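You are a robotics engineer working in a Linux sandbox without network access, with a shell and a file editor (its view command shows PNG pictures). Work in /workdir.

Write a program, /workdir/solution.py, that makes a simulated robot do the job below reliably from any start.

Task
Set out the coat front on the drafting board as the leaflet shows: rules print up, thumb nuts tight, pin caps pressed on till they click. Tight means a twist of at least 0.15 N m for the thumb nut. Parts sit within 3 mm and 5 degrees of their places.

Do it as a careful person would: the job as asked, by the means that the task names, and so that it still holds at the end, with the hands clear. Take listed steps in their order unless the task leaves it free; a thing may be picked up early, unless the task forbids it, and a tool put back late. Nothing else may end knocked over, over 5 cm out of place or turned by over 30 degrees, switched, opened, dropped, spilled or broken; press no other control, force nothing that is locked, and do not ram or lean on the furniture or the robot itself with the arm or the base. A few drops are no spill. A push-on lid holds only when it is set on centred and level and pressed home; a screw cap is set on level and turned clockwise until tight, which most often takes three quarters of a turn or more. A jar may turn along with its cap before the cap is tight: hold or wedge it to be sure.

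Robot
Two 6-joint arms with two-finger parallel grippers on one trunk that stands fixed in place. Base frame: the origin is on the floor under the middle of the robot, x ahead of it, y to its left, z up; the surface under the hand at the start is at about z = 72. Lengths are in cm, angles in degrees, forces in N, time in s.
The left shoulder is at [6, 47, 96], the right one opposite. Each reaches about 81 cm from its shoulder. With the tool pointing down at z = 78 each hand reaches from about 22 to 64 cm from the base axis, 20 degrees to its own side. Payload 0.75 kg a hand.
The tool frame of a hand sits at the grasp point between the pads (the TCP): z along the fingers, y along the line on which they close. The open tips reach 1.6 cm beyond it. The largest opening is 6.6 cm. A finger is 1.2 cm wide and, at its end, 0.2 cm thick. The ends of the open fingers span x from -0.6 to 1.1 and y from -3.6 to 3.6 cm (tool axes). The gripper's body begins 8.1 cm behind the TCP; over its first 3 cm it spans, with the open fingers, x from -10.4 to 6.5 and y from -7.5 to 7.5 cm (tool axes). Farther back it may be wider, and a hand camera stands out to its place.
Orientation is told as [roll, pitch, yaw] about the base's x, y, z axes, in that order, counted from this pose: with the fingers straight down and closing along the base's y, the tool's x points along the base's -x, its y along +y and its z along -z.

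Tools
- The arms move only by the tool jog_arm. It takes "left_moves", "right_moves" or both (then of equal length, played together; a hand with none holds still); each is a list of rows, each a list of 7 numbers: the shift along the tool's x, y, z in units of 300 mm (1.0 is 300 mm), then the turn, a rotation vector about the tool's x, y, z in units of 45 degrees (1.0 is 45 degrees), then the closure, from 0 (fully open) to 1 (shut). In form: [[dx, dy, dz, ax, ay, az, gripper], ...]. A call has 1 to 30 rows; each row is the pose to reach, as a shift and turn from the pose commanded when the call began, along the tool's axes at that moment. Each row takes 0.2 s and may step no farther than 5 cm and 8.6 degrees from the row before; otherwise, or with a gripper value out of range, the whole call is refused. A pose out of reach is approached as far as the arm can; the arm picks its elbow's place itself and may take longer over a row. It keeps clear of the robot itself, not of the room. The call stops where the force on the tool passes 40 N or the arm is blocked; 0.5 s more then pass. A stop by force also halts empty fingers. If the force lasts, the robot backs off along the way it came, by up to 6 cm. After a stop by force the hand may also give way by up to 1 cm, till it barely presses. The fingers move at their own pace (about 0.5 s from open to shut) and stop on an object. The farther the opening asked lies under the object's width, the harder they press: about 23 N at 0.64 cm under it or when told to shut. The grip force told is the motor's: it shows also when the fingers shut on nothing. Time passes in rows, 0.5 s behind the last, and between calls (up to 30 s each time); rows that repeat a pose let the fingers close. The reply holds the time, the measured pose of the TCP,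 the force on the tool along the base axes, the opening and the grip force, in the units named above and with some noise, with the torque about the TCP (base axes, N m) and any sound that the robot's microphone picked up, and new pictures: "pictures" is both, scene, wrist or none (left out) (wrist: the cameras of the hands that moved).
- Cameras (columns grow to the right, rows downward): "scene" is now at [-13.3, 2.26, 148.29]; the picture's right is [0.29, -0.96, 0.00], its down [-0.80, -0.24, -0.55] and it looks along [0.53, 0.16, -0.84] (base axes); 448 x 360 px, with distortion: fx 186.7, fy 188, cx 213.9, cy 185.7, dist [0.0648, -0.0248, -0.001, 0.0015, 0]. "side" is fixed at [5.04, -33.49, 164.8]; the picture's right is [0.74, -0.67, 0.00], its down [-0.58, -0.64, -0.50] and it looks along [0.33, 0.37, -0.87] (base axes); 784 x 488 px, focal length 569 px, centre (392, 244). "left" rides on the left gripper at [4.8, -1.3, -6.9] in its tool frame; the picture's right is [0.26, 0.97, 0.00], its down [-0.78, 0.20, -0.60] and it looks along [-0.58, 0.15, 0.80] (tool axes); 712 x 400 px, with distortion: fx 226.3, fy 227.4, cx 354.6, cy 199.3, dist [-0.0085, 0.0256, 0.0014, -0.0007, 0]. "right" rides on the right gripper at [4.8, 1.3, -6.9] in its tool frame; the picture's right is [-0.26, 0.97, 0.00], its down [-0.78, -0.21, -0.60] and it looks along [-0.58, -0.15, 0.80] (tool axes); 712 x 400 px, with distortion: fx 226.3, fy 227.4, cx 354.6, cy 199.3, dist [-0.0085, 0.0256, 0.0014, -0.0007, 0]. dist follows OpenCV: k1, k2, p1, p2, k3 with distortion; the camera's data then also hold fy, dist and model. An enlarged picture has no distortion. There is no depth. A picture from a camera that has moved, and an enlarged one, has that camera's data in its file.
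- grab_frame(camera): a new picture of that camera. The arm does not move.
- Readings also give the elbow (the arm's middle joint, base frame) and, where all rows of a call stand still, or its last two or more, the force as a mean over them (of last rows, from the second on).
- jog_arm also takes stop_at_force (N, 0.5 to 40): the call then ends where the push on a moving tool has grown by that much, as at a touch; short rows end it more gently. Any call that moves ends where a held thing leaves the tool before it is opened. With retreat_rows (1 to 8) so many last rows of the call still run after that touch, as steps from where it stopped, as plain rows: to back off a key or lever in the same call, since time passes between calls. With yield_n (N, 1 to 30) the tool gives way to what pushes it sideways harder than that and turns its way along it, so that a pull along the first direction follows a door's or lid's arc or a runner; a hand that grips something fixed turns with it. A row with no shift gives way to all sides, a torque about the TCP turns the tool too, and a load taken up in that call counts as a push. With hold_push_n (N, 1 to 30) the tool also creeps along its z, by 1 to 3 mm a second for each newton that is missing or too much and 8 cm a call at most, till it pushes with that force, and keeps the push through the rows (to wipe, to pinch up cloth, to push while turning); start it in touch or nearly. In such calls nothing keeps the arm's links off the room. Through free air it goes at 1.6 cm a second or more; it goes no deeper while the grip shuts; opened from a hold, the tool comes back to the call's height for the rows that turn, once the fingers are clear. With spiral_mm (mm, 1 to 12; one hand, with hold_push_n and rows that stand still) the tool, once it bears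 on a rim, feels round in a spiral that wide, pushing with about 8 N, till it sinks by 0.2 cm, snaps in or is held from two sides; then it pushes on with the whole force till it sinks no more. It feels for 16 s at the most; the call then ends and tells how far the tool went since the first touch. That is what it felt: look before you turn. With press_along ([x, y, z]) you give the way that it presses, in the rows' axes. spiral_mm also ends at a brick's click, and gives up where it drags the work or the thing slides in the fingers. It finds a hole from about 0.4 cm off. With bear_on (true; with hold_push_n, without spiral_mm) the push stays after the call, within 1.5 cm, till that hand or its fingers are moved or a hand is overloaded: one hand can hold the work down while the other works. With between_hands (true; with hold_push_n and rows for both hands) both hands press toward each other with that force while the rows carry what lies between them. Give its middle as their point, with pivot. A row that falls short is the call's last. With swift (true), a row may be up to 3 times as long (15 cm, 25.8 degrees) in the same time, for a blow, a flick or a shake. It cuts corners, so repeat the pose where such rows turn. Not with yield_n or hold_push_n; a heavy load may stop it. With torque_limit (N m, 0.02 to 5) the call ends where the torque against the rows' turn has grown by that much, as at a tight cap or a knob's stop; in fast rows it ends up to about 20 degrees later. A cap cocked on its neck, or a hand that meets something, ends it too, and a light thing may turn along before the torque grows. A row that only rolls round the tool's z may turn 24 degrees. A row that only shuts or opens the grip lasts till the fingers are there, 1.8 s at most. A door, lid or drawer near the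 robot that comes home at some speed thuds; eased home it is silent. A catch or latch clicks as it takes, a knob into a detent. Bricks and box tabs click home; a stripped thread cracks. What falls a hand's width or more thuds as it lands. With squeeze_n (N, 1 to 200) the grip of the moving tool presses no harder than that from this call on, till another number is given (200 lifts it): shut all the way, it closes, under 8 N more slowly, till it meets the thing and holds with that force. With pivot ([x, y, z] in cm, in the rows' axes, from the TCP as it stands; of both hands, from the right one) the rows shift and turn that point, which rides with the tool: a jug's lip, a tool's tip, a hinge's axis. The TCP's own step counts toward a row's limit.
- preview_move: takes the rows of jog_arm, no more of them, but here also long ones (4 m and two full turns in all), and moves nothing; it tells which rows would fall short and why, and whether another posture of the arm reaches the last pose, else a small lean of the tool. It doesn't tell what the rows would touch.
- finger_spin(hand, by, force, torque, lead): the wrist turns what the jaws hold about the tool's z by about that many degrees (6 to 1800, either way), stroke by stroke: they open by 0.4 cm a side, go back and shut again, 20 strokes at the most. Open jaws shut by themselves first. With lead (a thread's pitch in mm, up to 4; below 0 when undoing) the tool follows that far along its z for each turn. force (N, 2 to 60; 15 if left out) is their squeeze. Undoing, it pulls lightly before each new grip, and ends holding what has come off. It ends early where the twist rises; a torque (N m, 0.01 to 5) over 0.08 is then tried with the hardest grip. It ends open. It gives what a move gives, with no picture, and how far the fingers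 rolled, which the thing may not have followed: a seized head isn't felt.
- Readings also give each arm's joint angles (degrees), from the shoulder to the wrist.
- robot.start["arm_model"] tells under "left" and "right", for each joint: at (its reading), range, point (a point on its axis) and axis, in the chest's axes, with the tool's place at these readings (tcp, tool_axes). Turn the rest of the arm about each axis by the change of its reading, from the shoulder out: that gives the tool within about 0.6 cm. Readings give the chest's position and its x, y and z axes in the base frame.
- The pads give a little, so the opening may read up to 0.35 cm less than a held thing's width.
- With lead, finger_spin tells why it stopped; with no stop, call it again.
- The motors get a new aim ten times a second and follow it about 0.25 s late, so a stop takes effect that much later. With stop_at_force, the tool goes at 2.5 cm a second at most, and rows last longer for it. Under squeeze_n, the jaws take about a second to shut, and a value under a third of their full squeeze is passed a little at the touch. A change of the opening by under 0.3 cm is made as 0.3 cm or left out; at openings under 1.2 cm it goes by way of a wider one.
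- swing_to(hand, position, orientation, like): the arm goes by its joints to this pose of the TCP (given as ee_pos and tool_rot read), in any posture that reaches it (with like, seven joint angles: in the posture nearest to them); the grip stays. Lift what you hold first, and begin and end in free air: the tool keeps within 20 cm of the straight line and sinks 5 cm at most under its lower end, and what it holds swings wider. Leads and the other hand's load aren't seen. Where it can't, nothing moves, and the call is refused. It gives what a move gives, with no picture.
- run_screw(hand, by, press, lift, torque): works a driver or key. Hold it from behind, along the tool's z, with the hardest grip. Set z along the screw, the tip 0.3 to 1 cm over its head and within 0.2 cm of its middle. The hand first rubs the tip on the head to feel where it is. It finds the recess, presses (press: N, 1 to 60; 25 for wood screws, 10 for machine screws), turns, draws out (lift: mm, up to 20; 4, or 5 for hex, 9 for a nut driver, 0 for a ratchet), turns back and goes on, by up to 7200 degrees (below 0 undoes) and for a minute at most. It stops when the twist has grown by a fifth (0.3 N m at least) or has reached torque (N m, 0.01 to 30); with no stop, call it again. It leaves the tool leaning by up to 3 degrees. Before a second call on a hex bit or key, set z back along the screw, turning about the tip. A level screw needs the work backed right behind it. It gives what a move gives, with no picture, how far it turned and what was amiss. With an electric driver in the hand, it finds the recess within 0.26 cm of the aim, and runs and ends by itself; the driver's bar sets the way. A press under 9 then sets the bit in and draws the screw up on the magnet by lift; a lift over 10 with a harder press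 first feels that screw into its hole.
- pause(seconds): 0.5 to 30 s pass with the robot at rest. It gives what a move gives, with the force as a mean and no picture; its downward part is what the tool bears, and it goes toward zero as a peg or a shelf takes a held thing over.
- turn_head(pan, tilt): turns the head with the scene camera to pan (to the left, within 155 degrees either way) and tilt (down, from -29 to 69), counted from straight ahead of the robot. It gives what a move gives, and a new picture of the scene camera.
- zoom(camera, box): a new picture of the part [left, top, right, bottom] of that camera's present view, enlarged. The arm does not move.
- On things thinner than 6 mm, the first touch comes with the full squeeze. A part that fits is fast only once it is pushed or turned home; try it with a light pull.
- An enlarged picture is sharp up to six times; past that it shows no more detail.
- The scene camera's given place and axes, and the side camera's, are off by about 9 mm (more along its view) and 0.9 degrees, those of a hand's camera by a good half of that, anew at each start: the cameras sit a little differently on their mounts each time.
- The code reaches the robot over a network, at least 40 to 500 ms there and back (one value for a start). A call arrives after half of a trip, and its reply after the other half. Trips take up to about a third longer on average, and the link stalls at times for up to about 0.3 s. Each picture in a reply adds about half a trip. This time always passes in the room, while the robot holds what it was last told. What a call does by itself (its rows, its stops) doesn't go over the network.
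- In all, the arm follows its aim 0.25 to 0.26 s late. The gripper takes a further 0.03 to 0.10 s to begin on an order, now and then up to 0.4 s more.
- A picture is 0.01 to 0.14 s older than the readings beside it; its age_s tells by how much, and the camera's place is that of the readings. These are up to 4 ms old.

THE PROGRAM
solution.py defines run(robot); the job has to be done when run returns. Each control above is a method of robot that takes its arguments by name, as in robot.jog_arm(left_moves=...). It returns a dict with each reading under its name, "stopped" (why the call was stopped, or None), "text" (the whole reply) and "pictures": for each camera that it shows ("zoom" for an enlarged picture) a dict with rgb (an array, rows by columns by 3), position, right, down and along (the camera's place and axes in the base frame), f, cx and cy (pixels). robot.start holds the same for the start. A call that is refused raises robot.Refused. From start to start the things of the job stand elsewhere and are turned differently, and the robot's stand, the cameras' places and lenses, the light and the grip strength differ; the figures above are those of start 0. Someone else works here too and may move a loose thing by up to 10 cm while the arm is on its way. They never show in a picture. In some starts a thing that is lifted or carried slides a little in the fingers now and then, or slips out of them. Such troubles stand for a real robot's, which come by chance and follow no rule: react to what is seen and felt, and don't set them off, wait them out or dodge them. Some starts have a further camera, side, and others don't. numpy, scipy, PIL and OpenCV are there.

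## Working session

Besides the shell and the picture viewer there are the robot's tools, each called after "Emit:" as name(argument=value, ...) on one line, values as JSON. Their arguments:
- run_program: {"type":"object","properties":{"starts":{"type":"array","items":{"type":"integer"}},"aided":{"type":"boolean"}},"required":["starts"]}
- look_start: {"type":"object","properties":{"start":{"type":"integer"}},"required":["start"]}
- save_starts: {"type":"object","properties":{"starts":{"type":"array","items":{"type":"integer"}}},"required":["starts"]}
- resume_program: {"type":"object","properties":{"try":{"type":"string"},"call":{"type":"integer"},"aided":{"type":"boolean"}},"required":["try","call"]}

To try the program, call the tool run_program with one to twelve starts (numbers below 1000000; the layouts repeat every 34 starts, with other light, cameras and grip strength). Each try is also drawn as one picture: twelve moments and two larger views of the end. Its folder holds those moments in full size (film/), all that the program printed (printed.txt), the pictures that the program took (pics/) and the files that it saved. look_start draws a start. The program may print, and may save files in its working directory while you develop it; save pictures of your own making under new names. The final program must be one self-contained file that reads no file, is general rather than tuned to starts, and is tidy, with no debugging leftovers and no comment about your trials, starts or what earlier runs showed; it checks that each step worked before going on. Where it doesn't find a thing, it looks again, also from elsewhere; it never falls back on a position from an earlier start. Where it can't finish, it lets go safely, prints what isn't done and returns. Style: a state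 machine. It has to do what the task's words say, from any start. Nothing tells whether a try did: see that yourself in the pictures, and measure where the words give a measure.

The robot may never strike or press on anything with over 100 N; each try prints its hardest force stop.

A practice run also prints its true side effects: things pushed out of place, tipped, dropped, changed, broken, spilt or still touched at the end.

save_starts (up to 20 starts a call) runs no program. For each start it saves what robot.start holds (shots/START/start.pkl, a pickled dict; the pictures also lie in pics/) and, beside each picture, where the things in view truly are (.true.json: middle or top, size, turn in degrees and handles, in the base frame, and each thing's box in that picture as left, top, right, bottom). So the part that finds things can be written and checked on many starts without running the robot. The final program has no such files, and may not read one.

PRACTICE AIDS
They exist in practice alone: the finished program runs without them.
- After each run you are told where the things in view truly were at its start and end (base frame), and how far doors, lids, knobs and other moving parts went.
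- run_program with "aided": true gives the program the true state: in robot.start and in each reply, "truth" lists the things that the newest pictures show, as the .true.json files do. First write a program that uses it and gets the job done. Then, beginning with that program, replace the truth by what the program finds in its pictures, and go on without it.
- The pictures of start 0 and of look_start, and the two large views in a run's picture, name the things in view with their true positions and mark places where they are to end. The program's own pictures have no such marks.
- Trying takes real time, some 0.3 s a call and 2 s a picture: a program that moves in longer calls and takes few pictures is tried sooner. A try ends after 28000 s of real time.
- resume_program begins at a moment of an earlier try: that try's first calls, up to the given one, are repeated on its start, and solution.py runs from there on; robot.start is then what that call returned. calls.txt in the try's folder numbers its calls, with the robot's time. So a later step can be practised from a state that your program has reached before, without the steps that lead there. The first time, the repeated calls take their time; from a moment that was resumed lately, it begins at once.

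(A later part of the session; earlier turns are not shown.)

```bash
cd /workdir && ls && wc -l src/*.py && cat src/80_job.py
```

```text
build.py
dev
lg
pics
runs
shots
solution.py
src
src_031
src_032
start0
tmp
   184 src/10_geometry.py
   135 src/20_view.py
   121 src/30_board.py
   311 src/40_arm.py
    76 src/45_setup.py
   335 src/50_parts.py
   121 src/60_scene.py
   151 src/70_plan.py
   699 src/80_job.py
    88 src/debug.py
  2221 total


# ----------------------------------------------------------------------------
# The two hands at work: getting about, finding parts, and fitting them
# ----------------------------------------------------------------------------

SURE = 0.68  # the quality of a fit from which on a part counts as found
TRAY_TOP = 74.5  # nothing on a tray but its parts stands higher
PITCH = 0.1 / (2 * np.pi)  # how far a nut sinks for each radian
TWIST = 0.18  # N m at which a nut counts as tight


class Hands:
    """One arm works at a time, the other waits out of the way."""

    def __init__(self, robot, board):
        self.board = board
        self.arms = [Arm(robot, name, board) for name in ('left', 'right')]
        self.arm = None
        self.random = np.random.default_rng(0)

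    @property
    def clicked(self):
        return any(arm.clicked for arm in self.arms)

    def listen_anew(self):
        for arm in self.arms:
            arm.clicked = False

    def rest_pose(self, arm):
        return pose(tool_down(0), (30, 50 * arm.side, 100))

    def park(self):
        if self.arm:
            self.travel(self.arm, self.rest_pose(self.arm))
            self.arm.swing(self.arm.told)
        self.arm = None

    def travel(self, arm, goal, **options):
        """Takes a hand up, across and down to a pose, no higher than it has to go."""
        if arm is not self.arm:
            self.park()
            self.arm = arm
            arm.wait()
        terrain, points = Terrain(self.board, without=arm.load), [finger_points(arm.opening, PLAY), BODY]
        if arm.load:
            points.append(apply(inv(arm.hold), arm.load.shape.hull))
        path = np.array([arm.calibration.modelled(q) for q in [arm.q] + arm.route(arm.q, arm.calibration.joints(goal), 1.5)])
        level = (path[:, 2, 3] + 1.2 - terrain.gap(terrain.unknown, carry(path, np.vstack(points)))).max()
        arm.move(*[raised(T, level - T[2, 3]) for T in (arm.tool, goal) if T[2, 3] < level - 0.3], goal, **options)

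    def view_of(self, point, distance, lengthwise=None, slant=0.0):
        """A look at a point from about slant off the vertical, with the picture's long side along the heading
        lengthwise; None if it is out of reach. No two looks are quite alike."""
        yaw, tilt = grid(np.arange(0, 360, 15), np.arange(-30, 51, 10)).T * DEG
        R, whim = tool_down(yaw, tilt), self.random.uniform(0, 0.4, len(yaw))

        def candidates(arm):
            sight = R @ [-0.3, 0.08 * arm.side, 0.95]
            cost = whim + 4 * (np.arccos(-sight[:, 2]) - slant) ** 2 + (0 if lengthwise is None else 4 * np.cos(yaw - lengthwise) ** 2)
            T = poses(R, point - R @ arm.mount[:3, 3] - distance * sight)
            return T, cost + 0.15 * np.abs(arm.calibration.postures(T)[0][:, 5] - arm.q[5])

        arm, T = easiest(self.arms, Terrain(self.board), candidates, finger_points(FULL_OPENING), self.arm)
        if arm is None:
            return None
        if arm.closure and arm is self.arm:
            arm.move(raised(arm.tool, 2.5))
        arm.set_opening(FULL_OPENING)
        self.travel(arm, T, dwell=1, pictures='wrist')
        return arm.look()

    def study(self, shape, T):
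        """A look at a part from where its pose shows best."""
        if isinstance(shape, Plate):
            return self.view_of(shape.middle_of(T), 17.5, heading(T[:2, 0]))
        return self.view_of(shape.middle_of(T), 14, slant=25 * DEG)

    def examine(self, view, shape, fit):
        """A round part's fit made sure of in an enlarged picture, in whichever attitude suits it best."""
        middle = shape.middle_of(fit.T)
        close = self.arm.enlarge(view, middle, 2.4)
        fits = [shape.fit(close, T, shape.doubt(T, 0.3, 0.8, 3), (14, 7, 4, 2)) for T in (fit.T, shape.flipped(fit.T))]
        if max(fits).merit < 0.85 or abs(fit.T[2, 2]) < 0.95:
            fits += shape.attitudes(close, middle, (18, 9, 4, 2), 0.5)
        best = max(fits, key=shape.support)
        log(keep(close, 'examine', best), shape.name, 'examine %.2f -> %.2f' % (fit.merit, best.merit), middle, 'lean %.0f' % (np.arccos(np.clip(best.T[2, 2], -1, 1)) / DEG))  #D
        return best

    def scan(self, view, point, shapes):
        """Adds the parts that a view shows around a point to the known things."""
        ground = BOARD_Z + 0.3 if self.board.under(point) else TABLE_Z + 0.8
        for shape in shapes:
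            for fit in shape.detect(view, np.r_[point[:2], ground + 0.7 * isinstance(shape, Plate)], 20):
                if fit.merit >= 0.4 and fit.in_sight >= 0.6:
                    self.consider(view, shape, fit)

    def consider(self, view, shape, fit):
        """Takes a fit for a new thing, or for a better sight of a doubtful one, unless a known thing explains it."""
        things, middle = self.board.things, shape.middle_of(fit.T)
        near = [thing for thing in things if thing.covers(middle, 0.7)]
        doubtful = [thing for thing in near if thing.shape is shape and not thing.place and thing.quality < SURE]
        if any(thing.shape is shape or fit.merit < 0.8 for thing in near if thing not in doubtful):
            return
        if isinstance(shape, Round):
            fit = self.examine(view, shape, fit)
        quality = fit.merit * min(1.0, fit.in_sight + 0.15)
        log('  scan', shape.name, '%.2f %.2f' % (fit.merit, fit.in_sight), shape.middle_of(fit.T))  #D
        if quality > max([0.55] + [thing.quality for thing in doubtful]):
            things[:] = [thing for thing in things if thing not in doubtful] + [Thing(shape, at_rest(shape, fit.T), quality)]
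            if quality >= SURE:
                self.board.found_at.append(apply(fit.T, shape.hull))

    def refit(self, view, shape, T, prior, reaches=(8, 4, 2), either_way=False):
        """The pose of a part near T; that of a round one from an enlarged picture, and if asked, either way up."""
        fit = shape.best_fit(view, T, prior, 8, reaches)
        if isinstance(shape, Round) and fit.merit > 0.15:
            view = self.arm.enlarge(view, shape.middle_of(fit.T), shape.height / 2 + 1.0 + 0.4 * either_way)
            moved = view.tool @ inv(self.arm.tool)
            fit = max(shape.fit(view, moved @ start, prior, reaches, moved @ T) for start, reaches in ((fit.T, (10, 5, 3, 2)), (T, (24, 12, 6, 3, 2))))
            if either_way:
                other = shape.flipped(fit.T)
                fit = max(fit, shape.fit(view, other, shape.doubt(other, 0.3, 0.3, 3), (10, 5, 3, 2)), key=shape.support)
            fit.T = inv(moved) @ fit.T
        log(keep(view, 'refit', fit), shape.name, 'refit %.2f %.2f' % (fit.merit, fit.in_sight), tw(twist_between(T, fit.T)))  #D
        return fit

    def check_hold(self):
        """Finds how the part sits in the fingers, between which it can only slide and swivel; False if it isn't seen."""
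        arm, shape = self.arm, self.arm.load.shape
        view = arm.look()
        T = arm.held
        lever = twists_about(apply(view.tool, [PAD, 0, TIP - 0.3]), view.tool[:3, :3], T[:3, 3])
        spread = lever @ np.diag([0.3, 0.12, 0.25, 1.2 * DEG, 4 * DEG, 1.2 * DEG]) ** 2 @ lever.T
        if isinstance(shape, Round):
            spread[3:, 3:] += np.outer(T[:3, 2], T[:3, 2]) * (12 * DEG) ** 2
        fit = self.refit(view, shape, T, np.linalg.inv(spread))
        log('   board', view.board_fit.seen, view.board_fit.agreeing, tw(twist_between(self.board.T, view.board_fit.T)))  #D
        if fit.merit > 0.4:
            arm.hold = inv(fit.T) @ view.tool
        return fit.merit > 0.4

    def lower(self, target, heights, free_above):
        """Takes the held part down through heights above target, keeping it in line, until it is held up."""
        arm, bias = self.arm, np.zeros(6)
        for height in heights:
            goal = raised(target, height)
            free = height > free_above
            for attempt in range(10 if free else 2):
                arm.move(nudged(goal, bias) @ arm.hold, pace=1.0, touching=not free)
                miss = apply(arm.held, arm.load.shape.holes) - apply(goal, arm.load.shape.holes)
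                off, lag = np.linalg.norm(miss[:, :2], axis=1).max(), (arm.tool[2, 3] - (goal @ arm.hold)[2, 3])
                log('    z %.2f' % height, miss.mean(0) * 10, 'off %.2f' % (off * 10), arm.force, arm.reply.get('heard') or '')  #D
                if (off < 0.06 + 0.007 * attempt and abs(lag) < 0.15) if free else (off < 0.13 or lag > 0.3):
                    break
                if not free:
                    bias = np.clip(bias + 0.5 * twist_between(arm.held, goal) * [1, 1, 0, 0, 0, 1], -0.3, 0.3)
            if not free and lag > 0.42:
                break
        arm.move(raised(nudged(target, bias) @ arm.hold, arm.tool[2, 3] - (target @ arm.hold)[2, 3] - 0.1), pace=1.0, touching=True, pictures='wrist')

    def loosen(self):
        thing, self.arm.load = self.arm.load, None
        if not thing.place:
            thing.T = self.arm.held
        self.arm.grip(thing.shape.width + PLAY)

    def withdraw(self):
        self.arm.move(raised(self.arm.tool, 2.5), pace=2.0, touching=True)

    def put_down(self, target):
        self.lower(target, [0.4, 0.1, -0.15], 0.3)
        self.loosen()
        self.withdraw()

    def reach_down(self, grasp):
        """Lowers the open fingers around a part by small steps; gives how far above grasp they have come to rest."""
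        arm, tip = self.arm, apply(grasp, [PAD, 0, TIP])
        aim = 0.5 if self.board.under(tip) else max(0.5, TRAY_TOP - tip[2])
        arm.move(raised(grasp, aim), pace=1.5)
        arm.settle(raised(grasp, aim), 0.12, 1.0, 4)
        miss, bias = arm.tool[:3, 3] - grasp[:3, 3], np.zeros(3)
        for _ in range(int(aim / 0.3) + 5):
            aim = max(aim - 0.33, 0) if aim > 0 else aim - 0.12 * (miss[2] > 0.1)
            arm.move(shifted(raised(grasp, aim), bias), pace=1.0, touching=True)
            before, miss = miss[2], arm.tool[:3, 3] - grasp[:3, 3]
            bias = np.clip(bias - 0.4 * miss * [1, 1, 0], -0.2, 0.2)
            log('    r %.2f' % aim, miss * 10, arm.force)  #D
            if miss[2] - aim > 0.45 and before - miss[2] < 0.08:
                break
            if aim <= 0 and miss[2] < 0.12 and np.linalg.norm(miss[:2]) < 0.16:
                break
        if miss[2] - aim > 0.25:
            arm.move(raised(arm.tool, 0.05), pace=1.0, touching=True)
        log('  down', tw(twist_between(grasp, arm.tool)), arm.force)  #D
        return arm.tool[2, 3] - grasp[2, 3]

    def take(self, thing, grasp):
        """Shuts the fingers, which stand around a thing at the pose grasp; False if they don't find it."""
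        arm = self.arm
        arm.grip(0)
        log('  shut', tw(twist_between(grasp, arm.tool)), arm.force, arm.opening, arm.reply[arm.name + '_grasp_force'])  #D
        if abs(arm.opening - thing.shape.width + 0.15) < 0.3:
            arm.load, arm.hold = thing, inv(thing.T) @ grasp
        else:
            arm.grip(thing.shape.width + PLAY)
        return arm.load is not None

    def slide_board(self, way):
        """Slides the board over the table, and finds it anew."""
        board = self.board
        arm, grasp, opening = board_grip(self.arms, board, way)
        if arm is None:
            return
        arm.set_opening(opening)
        self.travel(arm, raised(board.T @ grasp, 3.5), dwell=1, pictures='wrist')
        arm.look()
        log('slide', arm.name, way, grasp[:3, 3], 'tilt', lean(grasp), opening)  #D
        grasp, gap = board.T @ grasp, way / np.linalg.norm(way) * (opening == 0)
        arm.settle(raised(grasp, 1.6), 0.15, 1.0, 3)
        if self.reach_down(grasp) < 0.4:
            board.adrift, goal = True, shifted(grasp, way + gap)
            try:
                arm.grip(0)
                log('  slide grip', arm.opening, arm.force)  #D
                arm.move(goal, pace=0.6, touching=True)
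                lag = goal[:3, 3] - arm.tool[:3, 3]
                log('  slid', lag, arm.opening, arm.force)  #D
                arm.play([arm.command + arm.calibration.joints(shifted(goal, 0.8 * lag)) - arm.calibration.joints(goal)] * 3)
                log('  slid', goal[:3, 3] - arm.tool[:3, 3], arm.opening, arm.force)  #D
                arm.move(shifted(arm.tool, -0.5 * gap), pace=0.6, touching=True)
            finally:
                board.move_to(shifted(board.T, (arm.tool[:3, 3] - grasp[:3, 3] - gap) * [1, 1, 0]))
                arm.grip(opening)
        self.withdraw()
        self.view_of(board.T[:3, 3], 20)

    def turn_about(self, axis, hold, start, end, **options):
        """Swings the hand about the z of axis from one angle to another, sinking as a nut's thread does."""
        angles = np.linspace(start, end, int(abs(end - start) / (7.3 * DEG)) + 2)[1:]
        self.arm.follow([self.arm.calibration.joints(axis @ flat(0, 0, angle * PITCH, angle) @ hold) for angle in angles], **options)

    def stroke(self, nut, hold, sweep):
        """Turns the held nut clockwise and lets go of it. Gives the angle turned, and what speaks for a tight nut:
        1 if it has withstood the twist, and half of that if it has thrown the fingers off."""
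        arm, refusal = self.arm, 0.0
        try:
            self.turn_about(nut, hold, 0, -sweep, touching=True, torque_limit=TWIST)
        except Resistance:
            refusal = 1.0
        except Slip:
            refusal = 0.5
        arm.load = None
        angle = -wrap(heading((inv(nut) @ arm.tool @ inv(hold))[:2, 0]) + sweep / 2) + sweep / 2
        log('  stroke %.0f of %.0f' % (angle / DEG, sweep / DEG), refusal, (inv(nut) @ arm.tool @ inv(hold))[:3, 3] * 10, arm.force, arm.reply[arm.name + '_ft_torque'], arm.opening, arm.reply.get('heard') or '')  #D
        if arm.opening < NUT.width - 1.0:
            self.withdraw()
        arm.grip(NUT.width + PLAY)
        return angle, refusal

    def approach(self, move, height):
        """Brings the open fingers over a nut that is so high on its stud."""
        move.arm.set_opening(NUT.width + PLAY)
        self.travel(move.arm, raised(self.board.T @ move.target, height + 2) @ move.hold, dwell=1, pictures='wrist')
        move.arm.look()
        move.arm.settle(raised(self.board.T @ move.target, height + 2) @ move.hold, 0.15, 1.0, 2)

    def screw(self, nut, down_to):
        """Turns a nut on its stud stroke by stroke, watching it sink, till it is down to a height or goes no farther.
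        Gives its height then, and whether it goes no farther."""
        place, (arm, _, hold, target, _, sweep) = nut.place, nut.place.move
        height = lowest = nut.T[2, 3] - place.T[2, 3]
< truncated lines 297-428 >
...around = [(*self.lost_at[:2], 20, lengthwise) for lengthwise in (0.0, np.pi / 2)]
        return around + sorted(first + closer, key=lambda spot: np.linalg.norm(self.lost_at[:2] - spot[:2]))

    def search(self):
        """Looks over the table till every part is found."""
        for x, y, distance, lengthwise in self.lookouts():
            if not self.missing():
                break
            point = np.array([x, y, BOARD_Z])
            view = self.hands.view_of(point, distance, lengthwise)
            if view:
                log(keep(view, 'search'), 'search', point, [shape.name for shape in self.missing()])  #D
                self.hands.scan(view, point, self.missing())
        self.lost_at = None
        if self.loose(self.place.shape):
            return State.CHOOSE
        self.setbacks[self.place] += PATIENCE // 2
        return self.setback(State.SEARCH)

    def lose(self, thing):
        self.things.remove(thing)
        self.lost_at = thing.middle

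    def board_way(self):
        """How the board is to be slid: within reach before the work, if it stands too far off, and back afterwards."""
        board = self.board.T
        if all(place.done for place in self.places):
            way = self.home - board[:3, 3]
            return way * (np.linalg.norm(way) > 3.5)
        if any(place.move for place in self.places) or not self.things:
            return np.zeros(3)
        needed = (max(stretch(self.hands.arms, place) for place in self.places) - EASY_STRETCH) / 0.8
        length = min(needed, board[0, 3] - min(thing.middle[0] for thing in self.things) - 6)
        axis = board[:3, np.abs(board[0, :2]).argmax()]
        return -np.sign(axis[0]) * axis * length * (length > 2.2)

    def slide(self):
        self.hands.slide_board(self.board_way())
        return State.CHOOSE

    def choose(self):
        """Picks the next place and a part for it. All nuts are run down before any is tightened."""
        waiting = [place for place in self.places if not place.done]
        if self.board_way().any() and self.slides[len(waiting)] < 5:
            self.slides[len(waiting)] += 1
            return State.SLIDE
        if not waiting:
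            return State.FINISH
        place = min((place for place in waiting if place.shape is waiting[0].shape), key=lambda place: place.settled and place.shape is NUT)
        if place is not self.place:
            self.place, self.misses = place, []
            self.hands.listen_anew()
        self.thing = next((thing for thing in self.things if thing.place is place), None)
        if self.thing:
            return State.CHECK
        if not self.loose(place.shape) or (self.lost_at is not None and self.missing()):
            return State.SEARCH

        def reluctance(thing):
            stands_high = thing.middle[2] > BOARD_Z + 0.6
            return np.linalg.norm(thing.middle - place.T[:3, 3]) + 50 * (thing.quality < SURE) - 25 * stands_high

        self.thing, self.lost_at = min(self.loose(place.shape), key=reluctance), None
        return State.LOCATE if isinstance(place.shape, Plate) or self.thing.quality < 0.85 or place.move else State.PLAN

    def locate(self):
        """Takes a close look at the part, which may be at its place after all."""
        thing, shape = self.thing, self.thing.shape
        view = self.hands.study(shape, thing.T)
        if not view:
            return State.PLAN
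        fit = shape.best_fit(view, thing.T, shape.doubt(thing.T, 0.5, 0.7, 3), 8, (10, 5, 3, 2))
        if isinstance(shape, Round):
            fit = self.hands.examine(view, shape, fit)
        elif shape.straight:
            fit = shape.slid(view, fit)
        log(keep(view, 'locate', fit), shape.name, 'locate %.2f %.2f' % (fit.merit, fit.in_sight), fit.T[:3, 3], tw(twist_between(thing.T, fit.T)))  #D
        if fit.merit < 0.55:
            self.lose(thing)
            self.hands.scan(view, thing.middle, [shape])
            return self.setback(State.CHOOSE)
        thing.T, thing.quality = at_rest(shape, fit.T), 1.0
        if self.place.move and self.place.gap(fit.T) < self.place.highest:
            thing.place = self.place
            return self.fastening()
        return State.PLAN

    def plan(self):
        """Decides on the part's next move."""
        self.move = first_move(self.hands.arms, self.board, self.thing, self.place, self.misses)
        if self.move: log('plan', self.move.arm.name, 'final' if self.move.final else 'transfer', self.move.target[:3, 3], 'tilts', [lean(T @ self.move.hold) for T in (self.move.source, self.move.target)], 'hold', self.move.hold[:3, 3], 'sweep', round(self.move.sweep / DEG), np.array(first_move.note))  #D
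        if not self.move:
            self.setbacks[self.place] += PATIENCE // 4
            return self.setback(State.LOCATE)
        return State.PICK

    def pick(self):
        """Looks at the part once more from just above it, and takes it."""
        thing, shape, (arm, source, hold, *_) = self.thing, self.thing.shape, self.move
        grasp = source @ hold
        back = UP - grasp[:3, 2]
        arm.set_opening(shape.width + PLAY + 0.6)
        self.hands.travel(arm, shifted(grasp, 3.2 * back / np.linalg.norm(back)), dwell=1, pictures='wrist')
        prior = shape.doubt(thing.T, 0.35, 0.25, 2 if abs(thing.T[2, 2]) > 0.99 else 5)
        fit = self.hands.refit(arm.look(), shape, thing.T, prior, (12, 6, 3, 2), either_way=True)
        if fit.merit < 0.45:
            return self.missed(grasp, State.LOCATE)
        thing.T, marks = at_rest(shape, fit.T), np.vstack([shape.middle, shape.holes])
        if np.linalg.norm(apply(thing.T, marks) - apply(source, marks), axis=1).max() > 0.8:
            return self.setback(State.PLAN)
        source = spun(thing.T, source) if isinstance(shape, Round) else thing.T
        grasp, self.move = source @ hold, self.move._replace(source=source)
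        arm.set_opening(shape.width + PLAY)
        short = self.hands.reach_down(grasp)
        taken = short < shape.leeway and self.hands.take(thing, raised(grasp, short))
        self.hands.withdraw()
        return State.CARRY if taken else self.missed(grasp, State.LOCATE)

    def missed(self, grasp, state):
        self.misses.append(grasp)
        return self.setback(state)

    def target(self):
        """Where the held part is to go; a round one is turned so that the hand comes there as planned."""
        T = self.board.T @ self.move.target
        return spun(T, T @ self.move.hold @ inv(self.arm.hold)) if isinstance(self.thing.shape, Round) else T

    def turn_back(self):
        """Makes the place where the held part came from its target."""
        self.move = self.move._replace(target=inv(self.board.T) @ self.move.source, final=False)

    def carry(self):
        """Brings the part over its target, and sees how it sits in the fingers."""
        height = self.place.entry + 1.0 if self.move.final else 1.5
        self.hands.travel(self.arm, raised(self.target(), height) @ self.arm.hold, dwell=1, pictures='wrist')
        seen = self.hands.check_hold()
        if not self.move.final:
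            return State.SET_DOWN
        if seen:
            return State.INSERT
        self.turn_back()
        return self.missed(self.move.source @ self.move.hold, State.CARRY)

    def set_down(self):
        """Puts the part down where it can be taken with another hold."""
        target = self.target()
        self.hands.put_down(target)
        self.thing.T = target
        return self.setback(State.LOCATE if self.misses or abs(target[2, 2]) < 0.9 else State.PLAN)

    def insert(self):
        """Lowers the part onto its pins or into its hole, and lets go of it when it is seen to be there.
        Where the camera judges a rule worst, along its length, the aim is varied as long as no pin is caught."""
        arm, place, shape = self.arm, self.place, self.thing.shape
        away = -np.r_[arm.tool[:2, 0], 0] / np.linalg.norm(arm.tool[:2, 0])
        shifts = [0, 0, 0.35, -0.35, 0.65, 0] if isinstance(shape, Plate) else [0] * 6
        for attempt in range(6):
            arm.settle(raised(self.target(), place.entry + 0.35) @ arm.hold, 0.15, 0.7, 2)
            arm.wait(pictures='wrist')
            self.hands.check_hold()
            heights = np.r_[place.entry + 0.2, np.arange(place.entry - 0.1, -0.4, -0.3)]
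            self.hands.lower(shifted(self.target(), shifts[0] * away), heights, place.entry + 0.1)
            seen = self.hands.check_hold()
            miss = apply(arm.held, shape.holes) - apply(self.target(), shape.holes)
            off, heights = np.linalg.norm(miss[:, :2], axis=1).max(), miss[:, 2]
            log('  INSERT', shape.name, attempt, seen, 'shift', shifts[0], 'off %.2f height %.2f of %.2f' % (off, heights.max(), place.caught), miss[:, 2])  #D
            if (seen and off < place.margin and heights.max() < place.caught) or (shape is CAP and self.hands.clicked):
                return self.let_go()
            arm.move(raised(arm.tool, max(0.3, place.entry + 0.6 - heights.min())), pace=1.0, touching=True)
            if attempt and heights.max() > place.entry + 1.2:
                break
            shifts = shifts[int(heights.min() > place.caught):]
        self.turn_back()
        return self.missed(self.move.source @ self.move.hold, State.CARRY)

    def let_go(self):
        """The part has reached its place; a nut stays in the fingers to be screwed on."""
        place, thing = self.place, self.thing
        thing.place, place.move, place.presses = place, self.move, 0
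        if thing.shape is NUT:
            thing.T = self.arm.held
            return State.RUN_DOWN
        thing.T = self.board.T @ self.move.target
        self.hands.loosen()
        self.hands.withdraw()
        return State.PRESS if thing.shape is CAP else State.CHECK

    def fastening(self):
        """The state that follows when the part is at its place."""
        place = self.place
        if place.shape is NUT:
            return State.TIGHTEN if place.settled else State.RUN_DOWN
        place.done = place.settled = place.shape is not CAP
        return State.CHOOSE if place.done else State.PRESS

    def check(self):
        """Looks whether the part, which the hand has left, is at its place; a rule that hangs high is pressed down."""
        place, thing, shape = self.place, self.thing, self.thing.shape
        threaded = shape is NUT and thing.T[2, 3] < place.T[2, 3] + 0.5
        view = None if threaded else self.hands.study(shape, thing.T)
        if not view:
            return self.fastening()
        fit = self.hands.refit(view, shape, thing.T, shape.doubt(thing.T, 0.15, 0.3, 1.5), either_way=True)
        gap, self.seen_at = place.gap(fit.T) if fit.merit > (0.35 if isinstance(shape, Plate) else 0.5) else np.inf, fit.T
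        log('CHECK', shape.name, '%.2f' % fit.merit, ((apply(fit.T, shape.holes) - apply(thing.T, shape.holes)) * 10).ravel())  #D
        if isinstance(shape, Plate) and 0.2 < gap < np.inf and place.presses < 3:
            return State.PRESS
        if gap < place.highest or place.settled:
            return self.fastening()
        thing.place = None
        return self.setback(State.LOCATE)

    def doubt_rules(self):
        """Has the rules on the board checked once more."""
        for place in self.places:
            place.done &= not isinstance(place.shape, Plate)

    def run_down(self):
        """Screws the nut on till it nearly touches the rule."""
        height, stuck = self.hands.screw(self.thing, 0.15)
        if height > 0.15 and not stuck:
            return self.setback(State.CHECK)
        if height > 0.5:
            self.thing.place, self.move = None, self.place.move._replace(source=self.thing.T)
            return self.setback(State.PICK)
        if height > 0.15:
            self.doubt_rules()
        self.place.settled = True
        return State.CHOOSE

    def tighten(self):
        """Turns the nut on till it withstands the twist."""
        height, stuck = self.hands.screw(self.thing, -np.inf)
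        self.place.done = stuck and height < 0.35
        return State.CHOOSE if self.place.done else self.setback(State.TIGHTEN)

    def press(self):
        """Presses a cap on till it clicks, or a rule lightly down beside its highest hole."""
        place, thing, shape = self.place, self.thing, self.thing.shape
        if shape is CAP:
            if not self.hands.clicked:
                self.hands.press(thing, apply(place.T, np.array([UP * (CAP.height + 0.1)])), (10, 6, 4, 4, 3, 3, 3, 3, 3, 3))
            place.done = self.hands.clicked
            return State.CHOOSE if place.done else self.setback(State.CHECK)
        place.presses += 1
        hole = shape.holes[apply(self.seen_at, shape.holes)[:, 2].argmax()]
        points = np.c_[shape.spine, np.full(len(shape.spine), shape.height)]
        self.hands.press(thing, apply(self.seen_at, points[np.argsort(np.linalg.norm(points - hole, axis=1))[:4]]), (4, 4, 3))
        return State.CHECK

    def recover(self):
        """After a mishap: lets go of a part that is stuck or gone, backs off, and takes up the work again."""
        arm, thing = self.arm, self.thing
        if not self.places:
            return State.PREPARE
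        if self.move:
            self.misses.append(self.move.source @ self.move.hold)
        if arm.load and (thing.place or self.mishaps_in_a_row > 1 or arm.opening < thing.shape.width - 1.0
                         or np.linalg.norm(arm.held[:3, 3] - self.move.source[:3, 3]) < 1.5):
            self.hands.loosen()
            if not thing.place:
                self.lose(thing)
                if self.board.under(thing.middle, 5):
                    self.doubt_rules()
        arm.move(raised(arm.tool, 4), pace=2.0, touching=True)
        arm.swing(arm.told)
        return State.CARRY if arm.load else State.CHOOSE

    def finish(self):
        """Puts back what is still in the hand, and takes the hands clear."""
        arm = self.arm
        if arm and arm.load and not self.thing.place and self.mishaps_in_a_row < 2:
            self.turn_back()
            self.hands.travel(arm, raised(self.target(), 1.5) @ arm.hold)
            self.hands.put_down(self.target())
        if arm and arm.load:
            self.hands.loosen()
        self.hands.park()
        return State.REPORT

    def report(self):
        undone = Counter(place.shape.name for place in self.places if not place.done)
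        if self.places and np.linalg.norm(self.home - self.board.T[:3, 3]) > 4.5:
            undone['sliding the board back'] = 1
        if not self.places:
            print('Nothing is done: the drafting board could not be made out.')
        elif undone:
            print('Not done:', ', '.join(f'{count} x {name}' for name, count in undone.items()))
        else:
            print('The coat front is set out.')
        return State.END


def run(robot):
    return debug_run(robot)  #D
    Job(robot).run()
```

```bash
cd /workdir && cat src/70_plan.py
```

```text
# ----------------------------------------------------------------------------
# Planning: which arm takes a part how, and where it puts it down on the way
# ----------------------------------------------------------------------------

PLAY = 1.3  # how much wider than a part the fingers open around it
Move = namedtuple('Move', 'arm source hold target final sweep')  # the target is in the board's frame


def effort(arm, terrain, T, fingers, floor=-np.inf, shoulder_limit=69.0):
    """How awkward each of many tool poses is; inf where the arm can't take it or would touch something."""
    q, span = arm.calibration.postures(T)
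    cost = ((np.arccos(np.clip(-T[:, 2, 2], -1, 1)) / (28 * DEG)) ** 2 + np.exp(np.minimum(span - 59.3, 9) / 0.8)
            + np.exp((q[:, 1] / DEG - shoulder_limit + 1.5) / 1.5) + (q[:, 3] / (70 * DEG)) ** 2
            + (q[:, 5] / (160 * DEG)) ** 6 + np.exp((20 - q[:, 4] / DEG) / 5) + np.exp((q[:, 4] / DEG - 116) / 4))
    cost[~comfortable(q, span, 60.1, shoulder_limit)] = np.inf
    floor, open_to_it = np.broadcast_to(floor, len(T)), np.flatnonzero(np.isfinite(cost))
    for rows in np.array_split(open_to_it, len(open_to_it) // 3000 + 1):
        tips, body = carry(T[rows], fingers), carry(T[rows], BODY)
        room = terrain.gap(terrain.roomy, body)
        free = (terrain.gap(terrain.narrow, tips) > -0.15) & (tips[..., 2].min(1) > floor[rows] - 0.15) & (room > 0.3)
        free &= (apply(inv(arm.calibration.base()), body)[..., ::2] > np.add(STAND, 0.8)).any(2).all(1)
        cost[rows] += (np.where(free, 0, np.inf) + 1.2 * np.clip(-terrain.gap(terrain.wide, tips), 0, 0.8)
                       + np.clip(2.5 - room, 0, 2) + 1.5 * np.maximum(-terrain.gap(terrain.unknown, body), 0))
    return cost


def hold_efforts(arm, terrain, shape, stations):
    """The effort of each hold of a part at each of its stations, by station, hold and spin."""
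    upward = np.einsum('ni,csij->ncsj', stations[:, 2, :3], shape.holds[..., :3, :3])
    n, c, s = np.nonzero((upward[..., 2] < -0.5) & (np.abs(upward[..., 1]) < (0.5 if isinstance(shape, Plate) else 0.12)))
    floor = carry(stations, shape.hull)[..., 2].min(1)
    cost = np.full(upward.shape[:3], np.inf)
    cost[n, c, s] = effort(arm, terrain, stations[n] @ shape.holds[c, s], finger_points(shape.width - 0.1, PLAY), floor[n])
    return cost


def strokes(cost):
    """For a nut on its stud, by hold and spin: the effort and the length of the best stroke that begins there."""
    worst = np.maximum.accumulate([np.roll(cost, -k, -1) for k in range(19)])[3:]
    sweeps = np.arange(3, 19) * 10 * DEG
    total = worst + 1.5 / sweeps[:, None, None]
    return total.min(0), sweeps[total.argmin(0)]


def spots_on(terrain, shape, layer, centres, turns, count):
    """For each turn, the first few poses with the middle over one of centres in which a part rests safely on layer."""
    directions, ground = circle((0, 0), 1, 8), centres[:1, 2]
    for R in turns if len(centres) else ():
        outline = (shape.surface[::7] - shape.middle) @ R.T
        footprints = centres[:, None] + outline
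        level = terrain.heights(layer, footprints).max(1)
        bears = terrain.heights(terrain.exact, footprints) > level[:, None] - 0.05
        extents = outline[:, :2] @ directions.T
        stable = (np.where(bears[..., None], extents, 0).max(1) > 0.6 * extents.max(0)).all(1) & (level > ground - 0.1)
        stable &= level < ground + 1.1 if isinstance(shape, Plate) else bears.all(1) & (level < ground + 0.1)
        for k in np.flatnonzero(stable)[:count]:
            T = pose(R, centres[k] - R @ shape.middle)
            yield raised(T, level[k] - apply(T, shape.hull)[:, 2].min())


def resting_spots(board, terrain, shape):
    """Poses between the arms, on the board or the bare table, where a part can be put down; and what speaks against each."""
    def nearest_first(centres, handicap=0):
        return centres[np.argsort(np.hypot(centres[:, 0] - SHOULDER[0], np.abs(centres[:, 1]) + SHOULDER[1]) + handicap)]

    cells = grid(np.arange(-15, 15.1, 1.5), np.arange(-10, 10.1, 1.25), [0])
    may_roll_off = (shape is PEG) & ((np.abs(cells[:, 0]) > -POCKET) | (np.abs(cells[:, 1]) > SIDE))
    on_board = nearest_first(apply(board.T, cells), 20 * may_roll_off)
    board_layer = terrain.widened(0.8)
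    for hole in terrain.cells(apply(board.T, np.c_[BUTTONHOLES, [0, 0]])):
        cv2.circle(board_layer, hole[::-1].tolist(), 4, BOARD_Z + 3, -1)
    cells = grid(np.arange(25, 65, 2.0), np.arange(-15, 15, 1.25), [TABLE_Z])
    on_table, table_layer = nearest_first(cells[terrain.heights(terrain.bare, cells)]), np.where(terrain.bare, TABLE_Z, np.inf)
    if isinstance(shape, Plate):
        level = board.T[:3, :3] @ rot(2, np.arange(0, 180 if shape.straight else 360, 15) * DEG)
        choices = [(board_layer, on_board, level, 240 // len(level), 3.0)]
    else:
        level, lying = [np.eye(3)], rot(2, np.arange(12) * 30 * DEG) @ rot(1, np.pi / 2)
        choices = [(board_layer, on_board, level, 30, 3.0), (board_layer, on_board, board.T[:3, :3] @ lying, 10, 5.0)]
    choices.append((table_layer, on_table, level, 20, 4.5))
    found = [(T, cost) for *where, cost in choices for T in spots_on(terrain, shape, *where)]
    return np.reshape([T for T, _ in found], (-1, 4, 4)), np.array([cost for _, cost in found])


def first_move(arms, board, thing, place, misses):
    """The first move on the cheapest way of a part to its place, or None; misses are grasps that have failed."""
    shape, terrain = thing.shape, Terrain(board, without=thing)
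    source = thing.T
    if isinstance(shape, Round) and abs(source[2, 2]) < 0.97:
        source = spun(source, pose(rot(2, heading(source[:2, 2])) @ rot(1, np.arccos(source[2, 2]))))
    sunk = (BOARD_Z if board.under(thing.middle) else TABLE_Z) - apply(source, shape.hull)[:, 2].min()
    stations, first_spot = np.array([raised(source, np.clip(sunk, 0, 0.3))] + place.poses), 1 + len(place.poses)
    cost = np.array([hold_efforts(arm, terrain, shape, stations) for arm in arms])
    sweeps = np.zeros(cost[:, 1].shape)
    if shape is NUT:
        cost[:, 1], sweeps = zip(*map(strokes, cost[:, 1]))
    grasps, tips = source @ shape.holds, grid([PAD], np.array([-0.5, 0.5]) * (shape.width + PLAY), [TIP])
    for miss in misses:
        apart = carry(grasps, tips)[..., None, :] - apply(miss, tips)
        cost[:, 0] += (np.exp(-(((grasps - miss) * [3, 3, 3, 0.4]) ** 2).sum((-1, -2)))
                       + np.exp(-(apart ** 2).sum(-1) / 1.5).sum((-1, -2)) / 2)
    to_go = np.r_[np.inf, np.zeros(len(place.poses))]
    best = cost.min(-1) + shape.hold_costs / 2
    if (best[:, :1] + best[:, 1:]).min() > 4:
        spots, spot_costs = resting_spots(board, terrain, shape)
        stations, to_go = np.concatenate([stations, spots]), np.r_[to_go, np.full(len(spots), np.inf)]
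        cost = np.concatenate([cost, [hold_efforts(arm, terrain, shape, spots) for arm in arms]], 1)
        best = cost.min(-1) + shape.hold_costs / 2
        for _ in range(2):
            onward = (best + to_go[:, None]).min(1, keepdims=True)
            to_go[first_spot:] = spot_costs + (best[:, first_spot:] + onward).min((0, 2))
    total = best[:, :1] + best + to_go[:, None]
    if not np.isfinite(total.min()):
        return None
    a, n, c = np.unravel_index(total.argmin(), total.shape)
    take, put = cost[a, 0, c].argmin(), cost[a, n, c].argmin()
    first_move.note = (total.min(), best[a, 0, c], best[a, n, c], to_go[n])  #D
    return Move(arms[a], source @ flat(0, 0, 0, SPINS[take]), shape.holds[c, 0],
                inv(board.T) @ stations[n] @ flat(0, 0, 0, SPINS[put]), n < first_spot, sweeps[a][c, put])


def board_grip(arms, board, way):
    """The arm, its pose in the board's frame and its opening for sliding the board: the fingers take a pin to draw it
    closer, and stand shut behind its edge to push it away."""
    along = board.T[:3, :3].T @ way / np.linalg.norm(way)
    if way[0] < 0:
        tips, opening = np.array([(*pin, top - 1.3) for pin, top in PINS.items() if pin not in STUDS]), 0.6 + PLAY
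    else:
        tips, opening = np.array([-along * (1.4 + (np.array(BOARD_SIZE) / 2 / np.abs(along[:2])).min()) - 1.3 * UP]), 0.0
    k, yaw, tilt = grid(np.arange(len(tips)), heading(along) + np.array([-90, 90]) * DEG, np.arange(-30, 31, 5) * DEG).T
    R, tips = tool_down(yaw, tilt), tips[k.astype(int)]
    T, skew = board.T @ poses(R, tips - R @ [PAD, 0, TIP]), np.abs(np.cross(tips, along)[:, 2]) - 0.15 * tips @ along

    def candidates(arm):
        return T, np.where(comfortable(*arm.calibration.postures(pose(np.eye(3), 1.3 * way) @ T), 59.8), skew, np.inf)

    arm, grasp = easiest(arms, Terrain(board), candidates, finger_points(opening))
    return arm, inv(board.T) @ grasp if arm else None, opening


def easiest(arms, terrain, candidates, fingers, favourite=None, **limits):
    """The arm and tool pose of least effort; candidates gives each arm's poses and what speaks against them."""
    options = []
    for arm in arms:
        T, cost = candidates(arm)
        cost = cost + effort(arm, terrain, T, fingers, **limits) + 0.7 * (arm is not favourite)
        options.append((cost.min(), arm, T[cost.argmin()]))
    cost, arm, T = min(options, key=lambda option: option[0])
    return (arm, T) if np.isfinite(cost) else (None, None)
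```

```bash
cd /workdir && sed -n 290,432p src/80_job.py
```

```text
                lowest, idle, refusals = (height, 0, refusals * bool(refusal)) if height < lowest - 0.03 else (lowest, idle + unseen, refusals)
                unseen, due = 0, np.clip((height - max(down_to, 0)) / PITCH, 120 * DEG, (300 if idle else 900) * DEG)
                log('  sunk to %.2f mm, idle %.0f, merit %.2f' % (height * 10, idle / DEG, fit.merit), refusals)  #D
            stuck = refusals >= 1.5 or idle > 3 * np.pi
            if stuck or height <= down_to:
                break
            in_line = np.linalg.norm((inv(T) @ arm.tool @ inv(hold))[:3, 3]) < 0.6
            if in_line:
                self.turn_about(raised(self.board.T @ target, height + angle * PITCH), hold, -angle, 0)
        nut.T = raised(self.board.T @ target, height)
        self.withdraw()
        arm.swing(arm.told)
        return height, stuck

    def press(self, thing, points, forces):
        """Presses with the shut fingers on the handiest of some points of a part; the forces add up, till it clicks."""
        k, yaw, tilt = grid(np.arange(len(points)), np.arange(0, 360, 10) * DEG, np.arange(-30, 56, 5) * DEG).T
        R, whim = tool_down(yaw, tilt), self.random.uniform(0, 0.2, len(yaw))
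        corners = np.c_[PAD + FINGER[-1, 1] * np.clip(tilt / (8 * DEG), -1, 1), 0 * tilt, TIP + 0 * tilt]
        T = poses(R, points[k.astype(int)] - np.einsum('nij,nj->ni', R, corners))
        arm, T = easiest(self.arms, Terrain(self.board, without=thing), lambda arm: (T, whim + 0.3 * k), finger_points(0),
                         self.arm, shoulder_limit=67.5)
        if arm is None:
            return
        arm.set_opening(0)
        self.travel(arm, raised(T, 1.0), dwell=1, pictures='wrist')
        arm.look()
        arm.settle(raised(T, 0.4), 0.1, 1.0)
        arm.move(raised(T, -0.1), pace=1.0, touching=True)
        resting = arm.command
        log('  press', arm.name, 'tilt', lean(T), tw(twist_between(T, arm.tool)), arm.force)  #D
        for newtons in forces:
            arm.push_down(apply(T, [PAD, 0, TIP]), newtons)
            log('   push', newtons, tw(twist_between(T, arm.tool)), arm.force, arm.clicked)  #D
            if (thing.shape is CAP and self.clicked) or np.linalg.norm(arm.force) > 35 or arm.tool[2, 3] < T[2, 3] - 0.9:
                break
        arm.play([(arm.command + resting) / 2, resting])
        arm.move(raised(arm.tool, 2.0), pace=1.5, touching=True)


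# ----------------------------------------------------------------------------
# The job as a state machine: each state does one step, checks it, and names the next state
# ----------------------------------------------------------------------------

State = Enum('State', 'PREPARE CHOOSE SEARCH SLIDE LOCATE PLAN PICK CARRY SET_DOWN INSERT CHECK RUN_DOWN TIGHTEN PRESS '
                      'RECOVER FINISH REPORT END')
EASY_STRETCH = 67.3  # up to here from a shoulder a hand can still work among the parts on the board
PATIENCE = 16  # setbacks at one place before giving up


class Job:
    def __init__(self, robot):
        self.robot, self.things = robot, []
        self.board = Board(self.things)
        self.hands = Hands(robot, self.board)
        self.places, self.place, self.thing, self.move = [], None, None, None
        self.misses, self.lost_at, self.seen_at = [], None, None
        self.setbacks, self.mishaps_in_a_row = Counter(), 0
        self.home, self.slides = None, Counter()
        self.state = State.PREPARE

    @property
    def arm(self):
        return self.hands.arm

    def run(self):
        while self.state is not State.END:
            trace_state(self)  #D
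            try:
                self.state, self.mishaps_in_a_row = getattr(self, self.state.name.lower())(), 0
            except Exception:
                log('!! MISHAP', traceback.format_exc().splitlines()[-1]); isinstance(sys.exc_info()[1], Mishap) or log('!! CRASH', traceback.format_exc())  #D
                self.mishaps_in_a_row += 1
                if self.state is not State.FINISH:
                    self.state = self.setback(State.RECOVER)
                elif self.mishaps_in_a_row > 3:
                    self.state = State.REPORT

    def setback(self, state):
        """Counts a setback and goes on with state, unless there have been too many."""
        log('!! SETBACK in', self.state.name, self.place and self.place.shape.name, '->', state.name)  #D
        self.setbacks[self.place] += 1
        return state if self.setbacks[self.place] < PATIENCE else State.FINISH

    def prepare(self):
        """Finds the board, and calibrates both arms against it."""
        for arm in self.hands.arms:
            arm.swing(self.hands.rest_pose(arm))
        if self.board.T is None and not find_board(self.robot, self.board):
            return State.FINISH
        for arm in self.hands.arms:
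            calibrated = calibrate(arm)
            arm.move(raised(arm.tool, 8), self.hands.rest_pose(arm))
            if not calibrated:
                return self.setback(State.PREPARE)
        self.places, self.home = leaflet(self.board, self.hands.arms), self.board.T[:3, 3]
        self.place = self.places[0]
        return State.SEARCH

    def loose(self, shape):
        return [thing for thing in self.things if thing.shape is shape and not thing.place]

    def missing(self):
        lacking = Counter(place.shape for place in self.places)
        lacking.subtract(thing.shape for thing in self.things if thing.quality >= SURE)
        return [shape for shape, count in lacking.items() if count > 0]

    def lookouts(self):
        """Points to look at, from how far, and along which heading: first where a part was lost, then all over."""
        x, y = self.board.T[:2, 3]
        first = [(x, y + step, 23, 0.0) for step in (25, 37, -25, -37, -49, 48)]
        closer = [(x + dx, y + dy, 19, None) for dx, dy in grid([-13, 0, 13], np.arange(-54, 55, 12))]
        if self.lost_at is None:
            return first + sorted(closer, key=lambda spot: abs(spot[1] - y + 36))
        around = [(*self.lost_at[:2], 20, lengthwise) for lengthwise in (0.0, np.pi / 2)]
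        return around + sorted(first + closer, key=lambda spot: np.linalg.norm(self.lost_at[:2] - spot[:2]))

    def search(self):
        """Looks over the table till every part is found."""
        for x, y, distance, lengthwise in self.lookouts():
            if not self.missing():
                break
            point = np.array([x, y, BOARD_Z])
            view = self.hands.view_of(point, distance, lengthwise)
            if view:
                log(keep(view, 'search'), 'search', point, [shape.name for shape in self.missing()])  #D
                self.hands.scan(view, point, self.missing())
        self.lost_at = None
        if self.loose(self.place.shape):
            return State.CHOOSE
        self.setbacks[self.place] += PATIENCE // 2
        return self.setback(State.SEARCH)

    def lose(self, thing):
        self.things.remove(thing)
        self.lost_at = thing.middle

    def board_way(self):
        """How the board is to be slid: within reach before the work, if it stands too far off, and back afterwards."""
        board = self.board.T
        if all(place.done for place in self.places):
            way = self.home - board[:3, 3]
            return way * (np.linalg.norm(way) > 3.5)
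```

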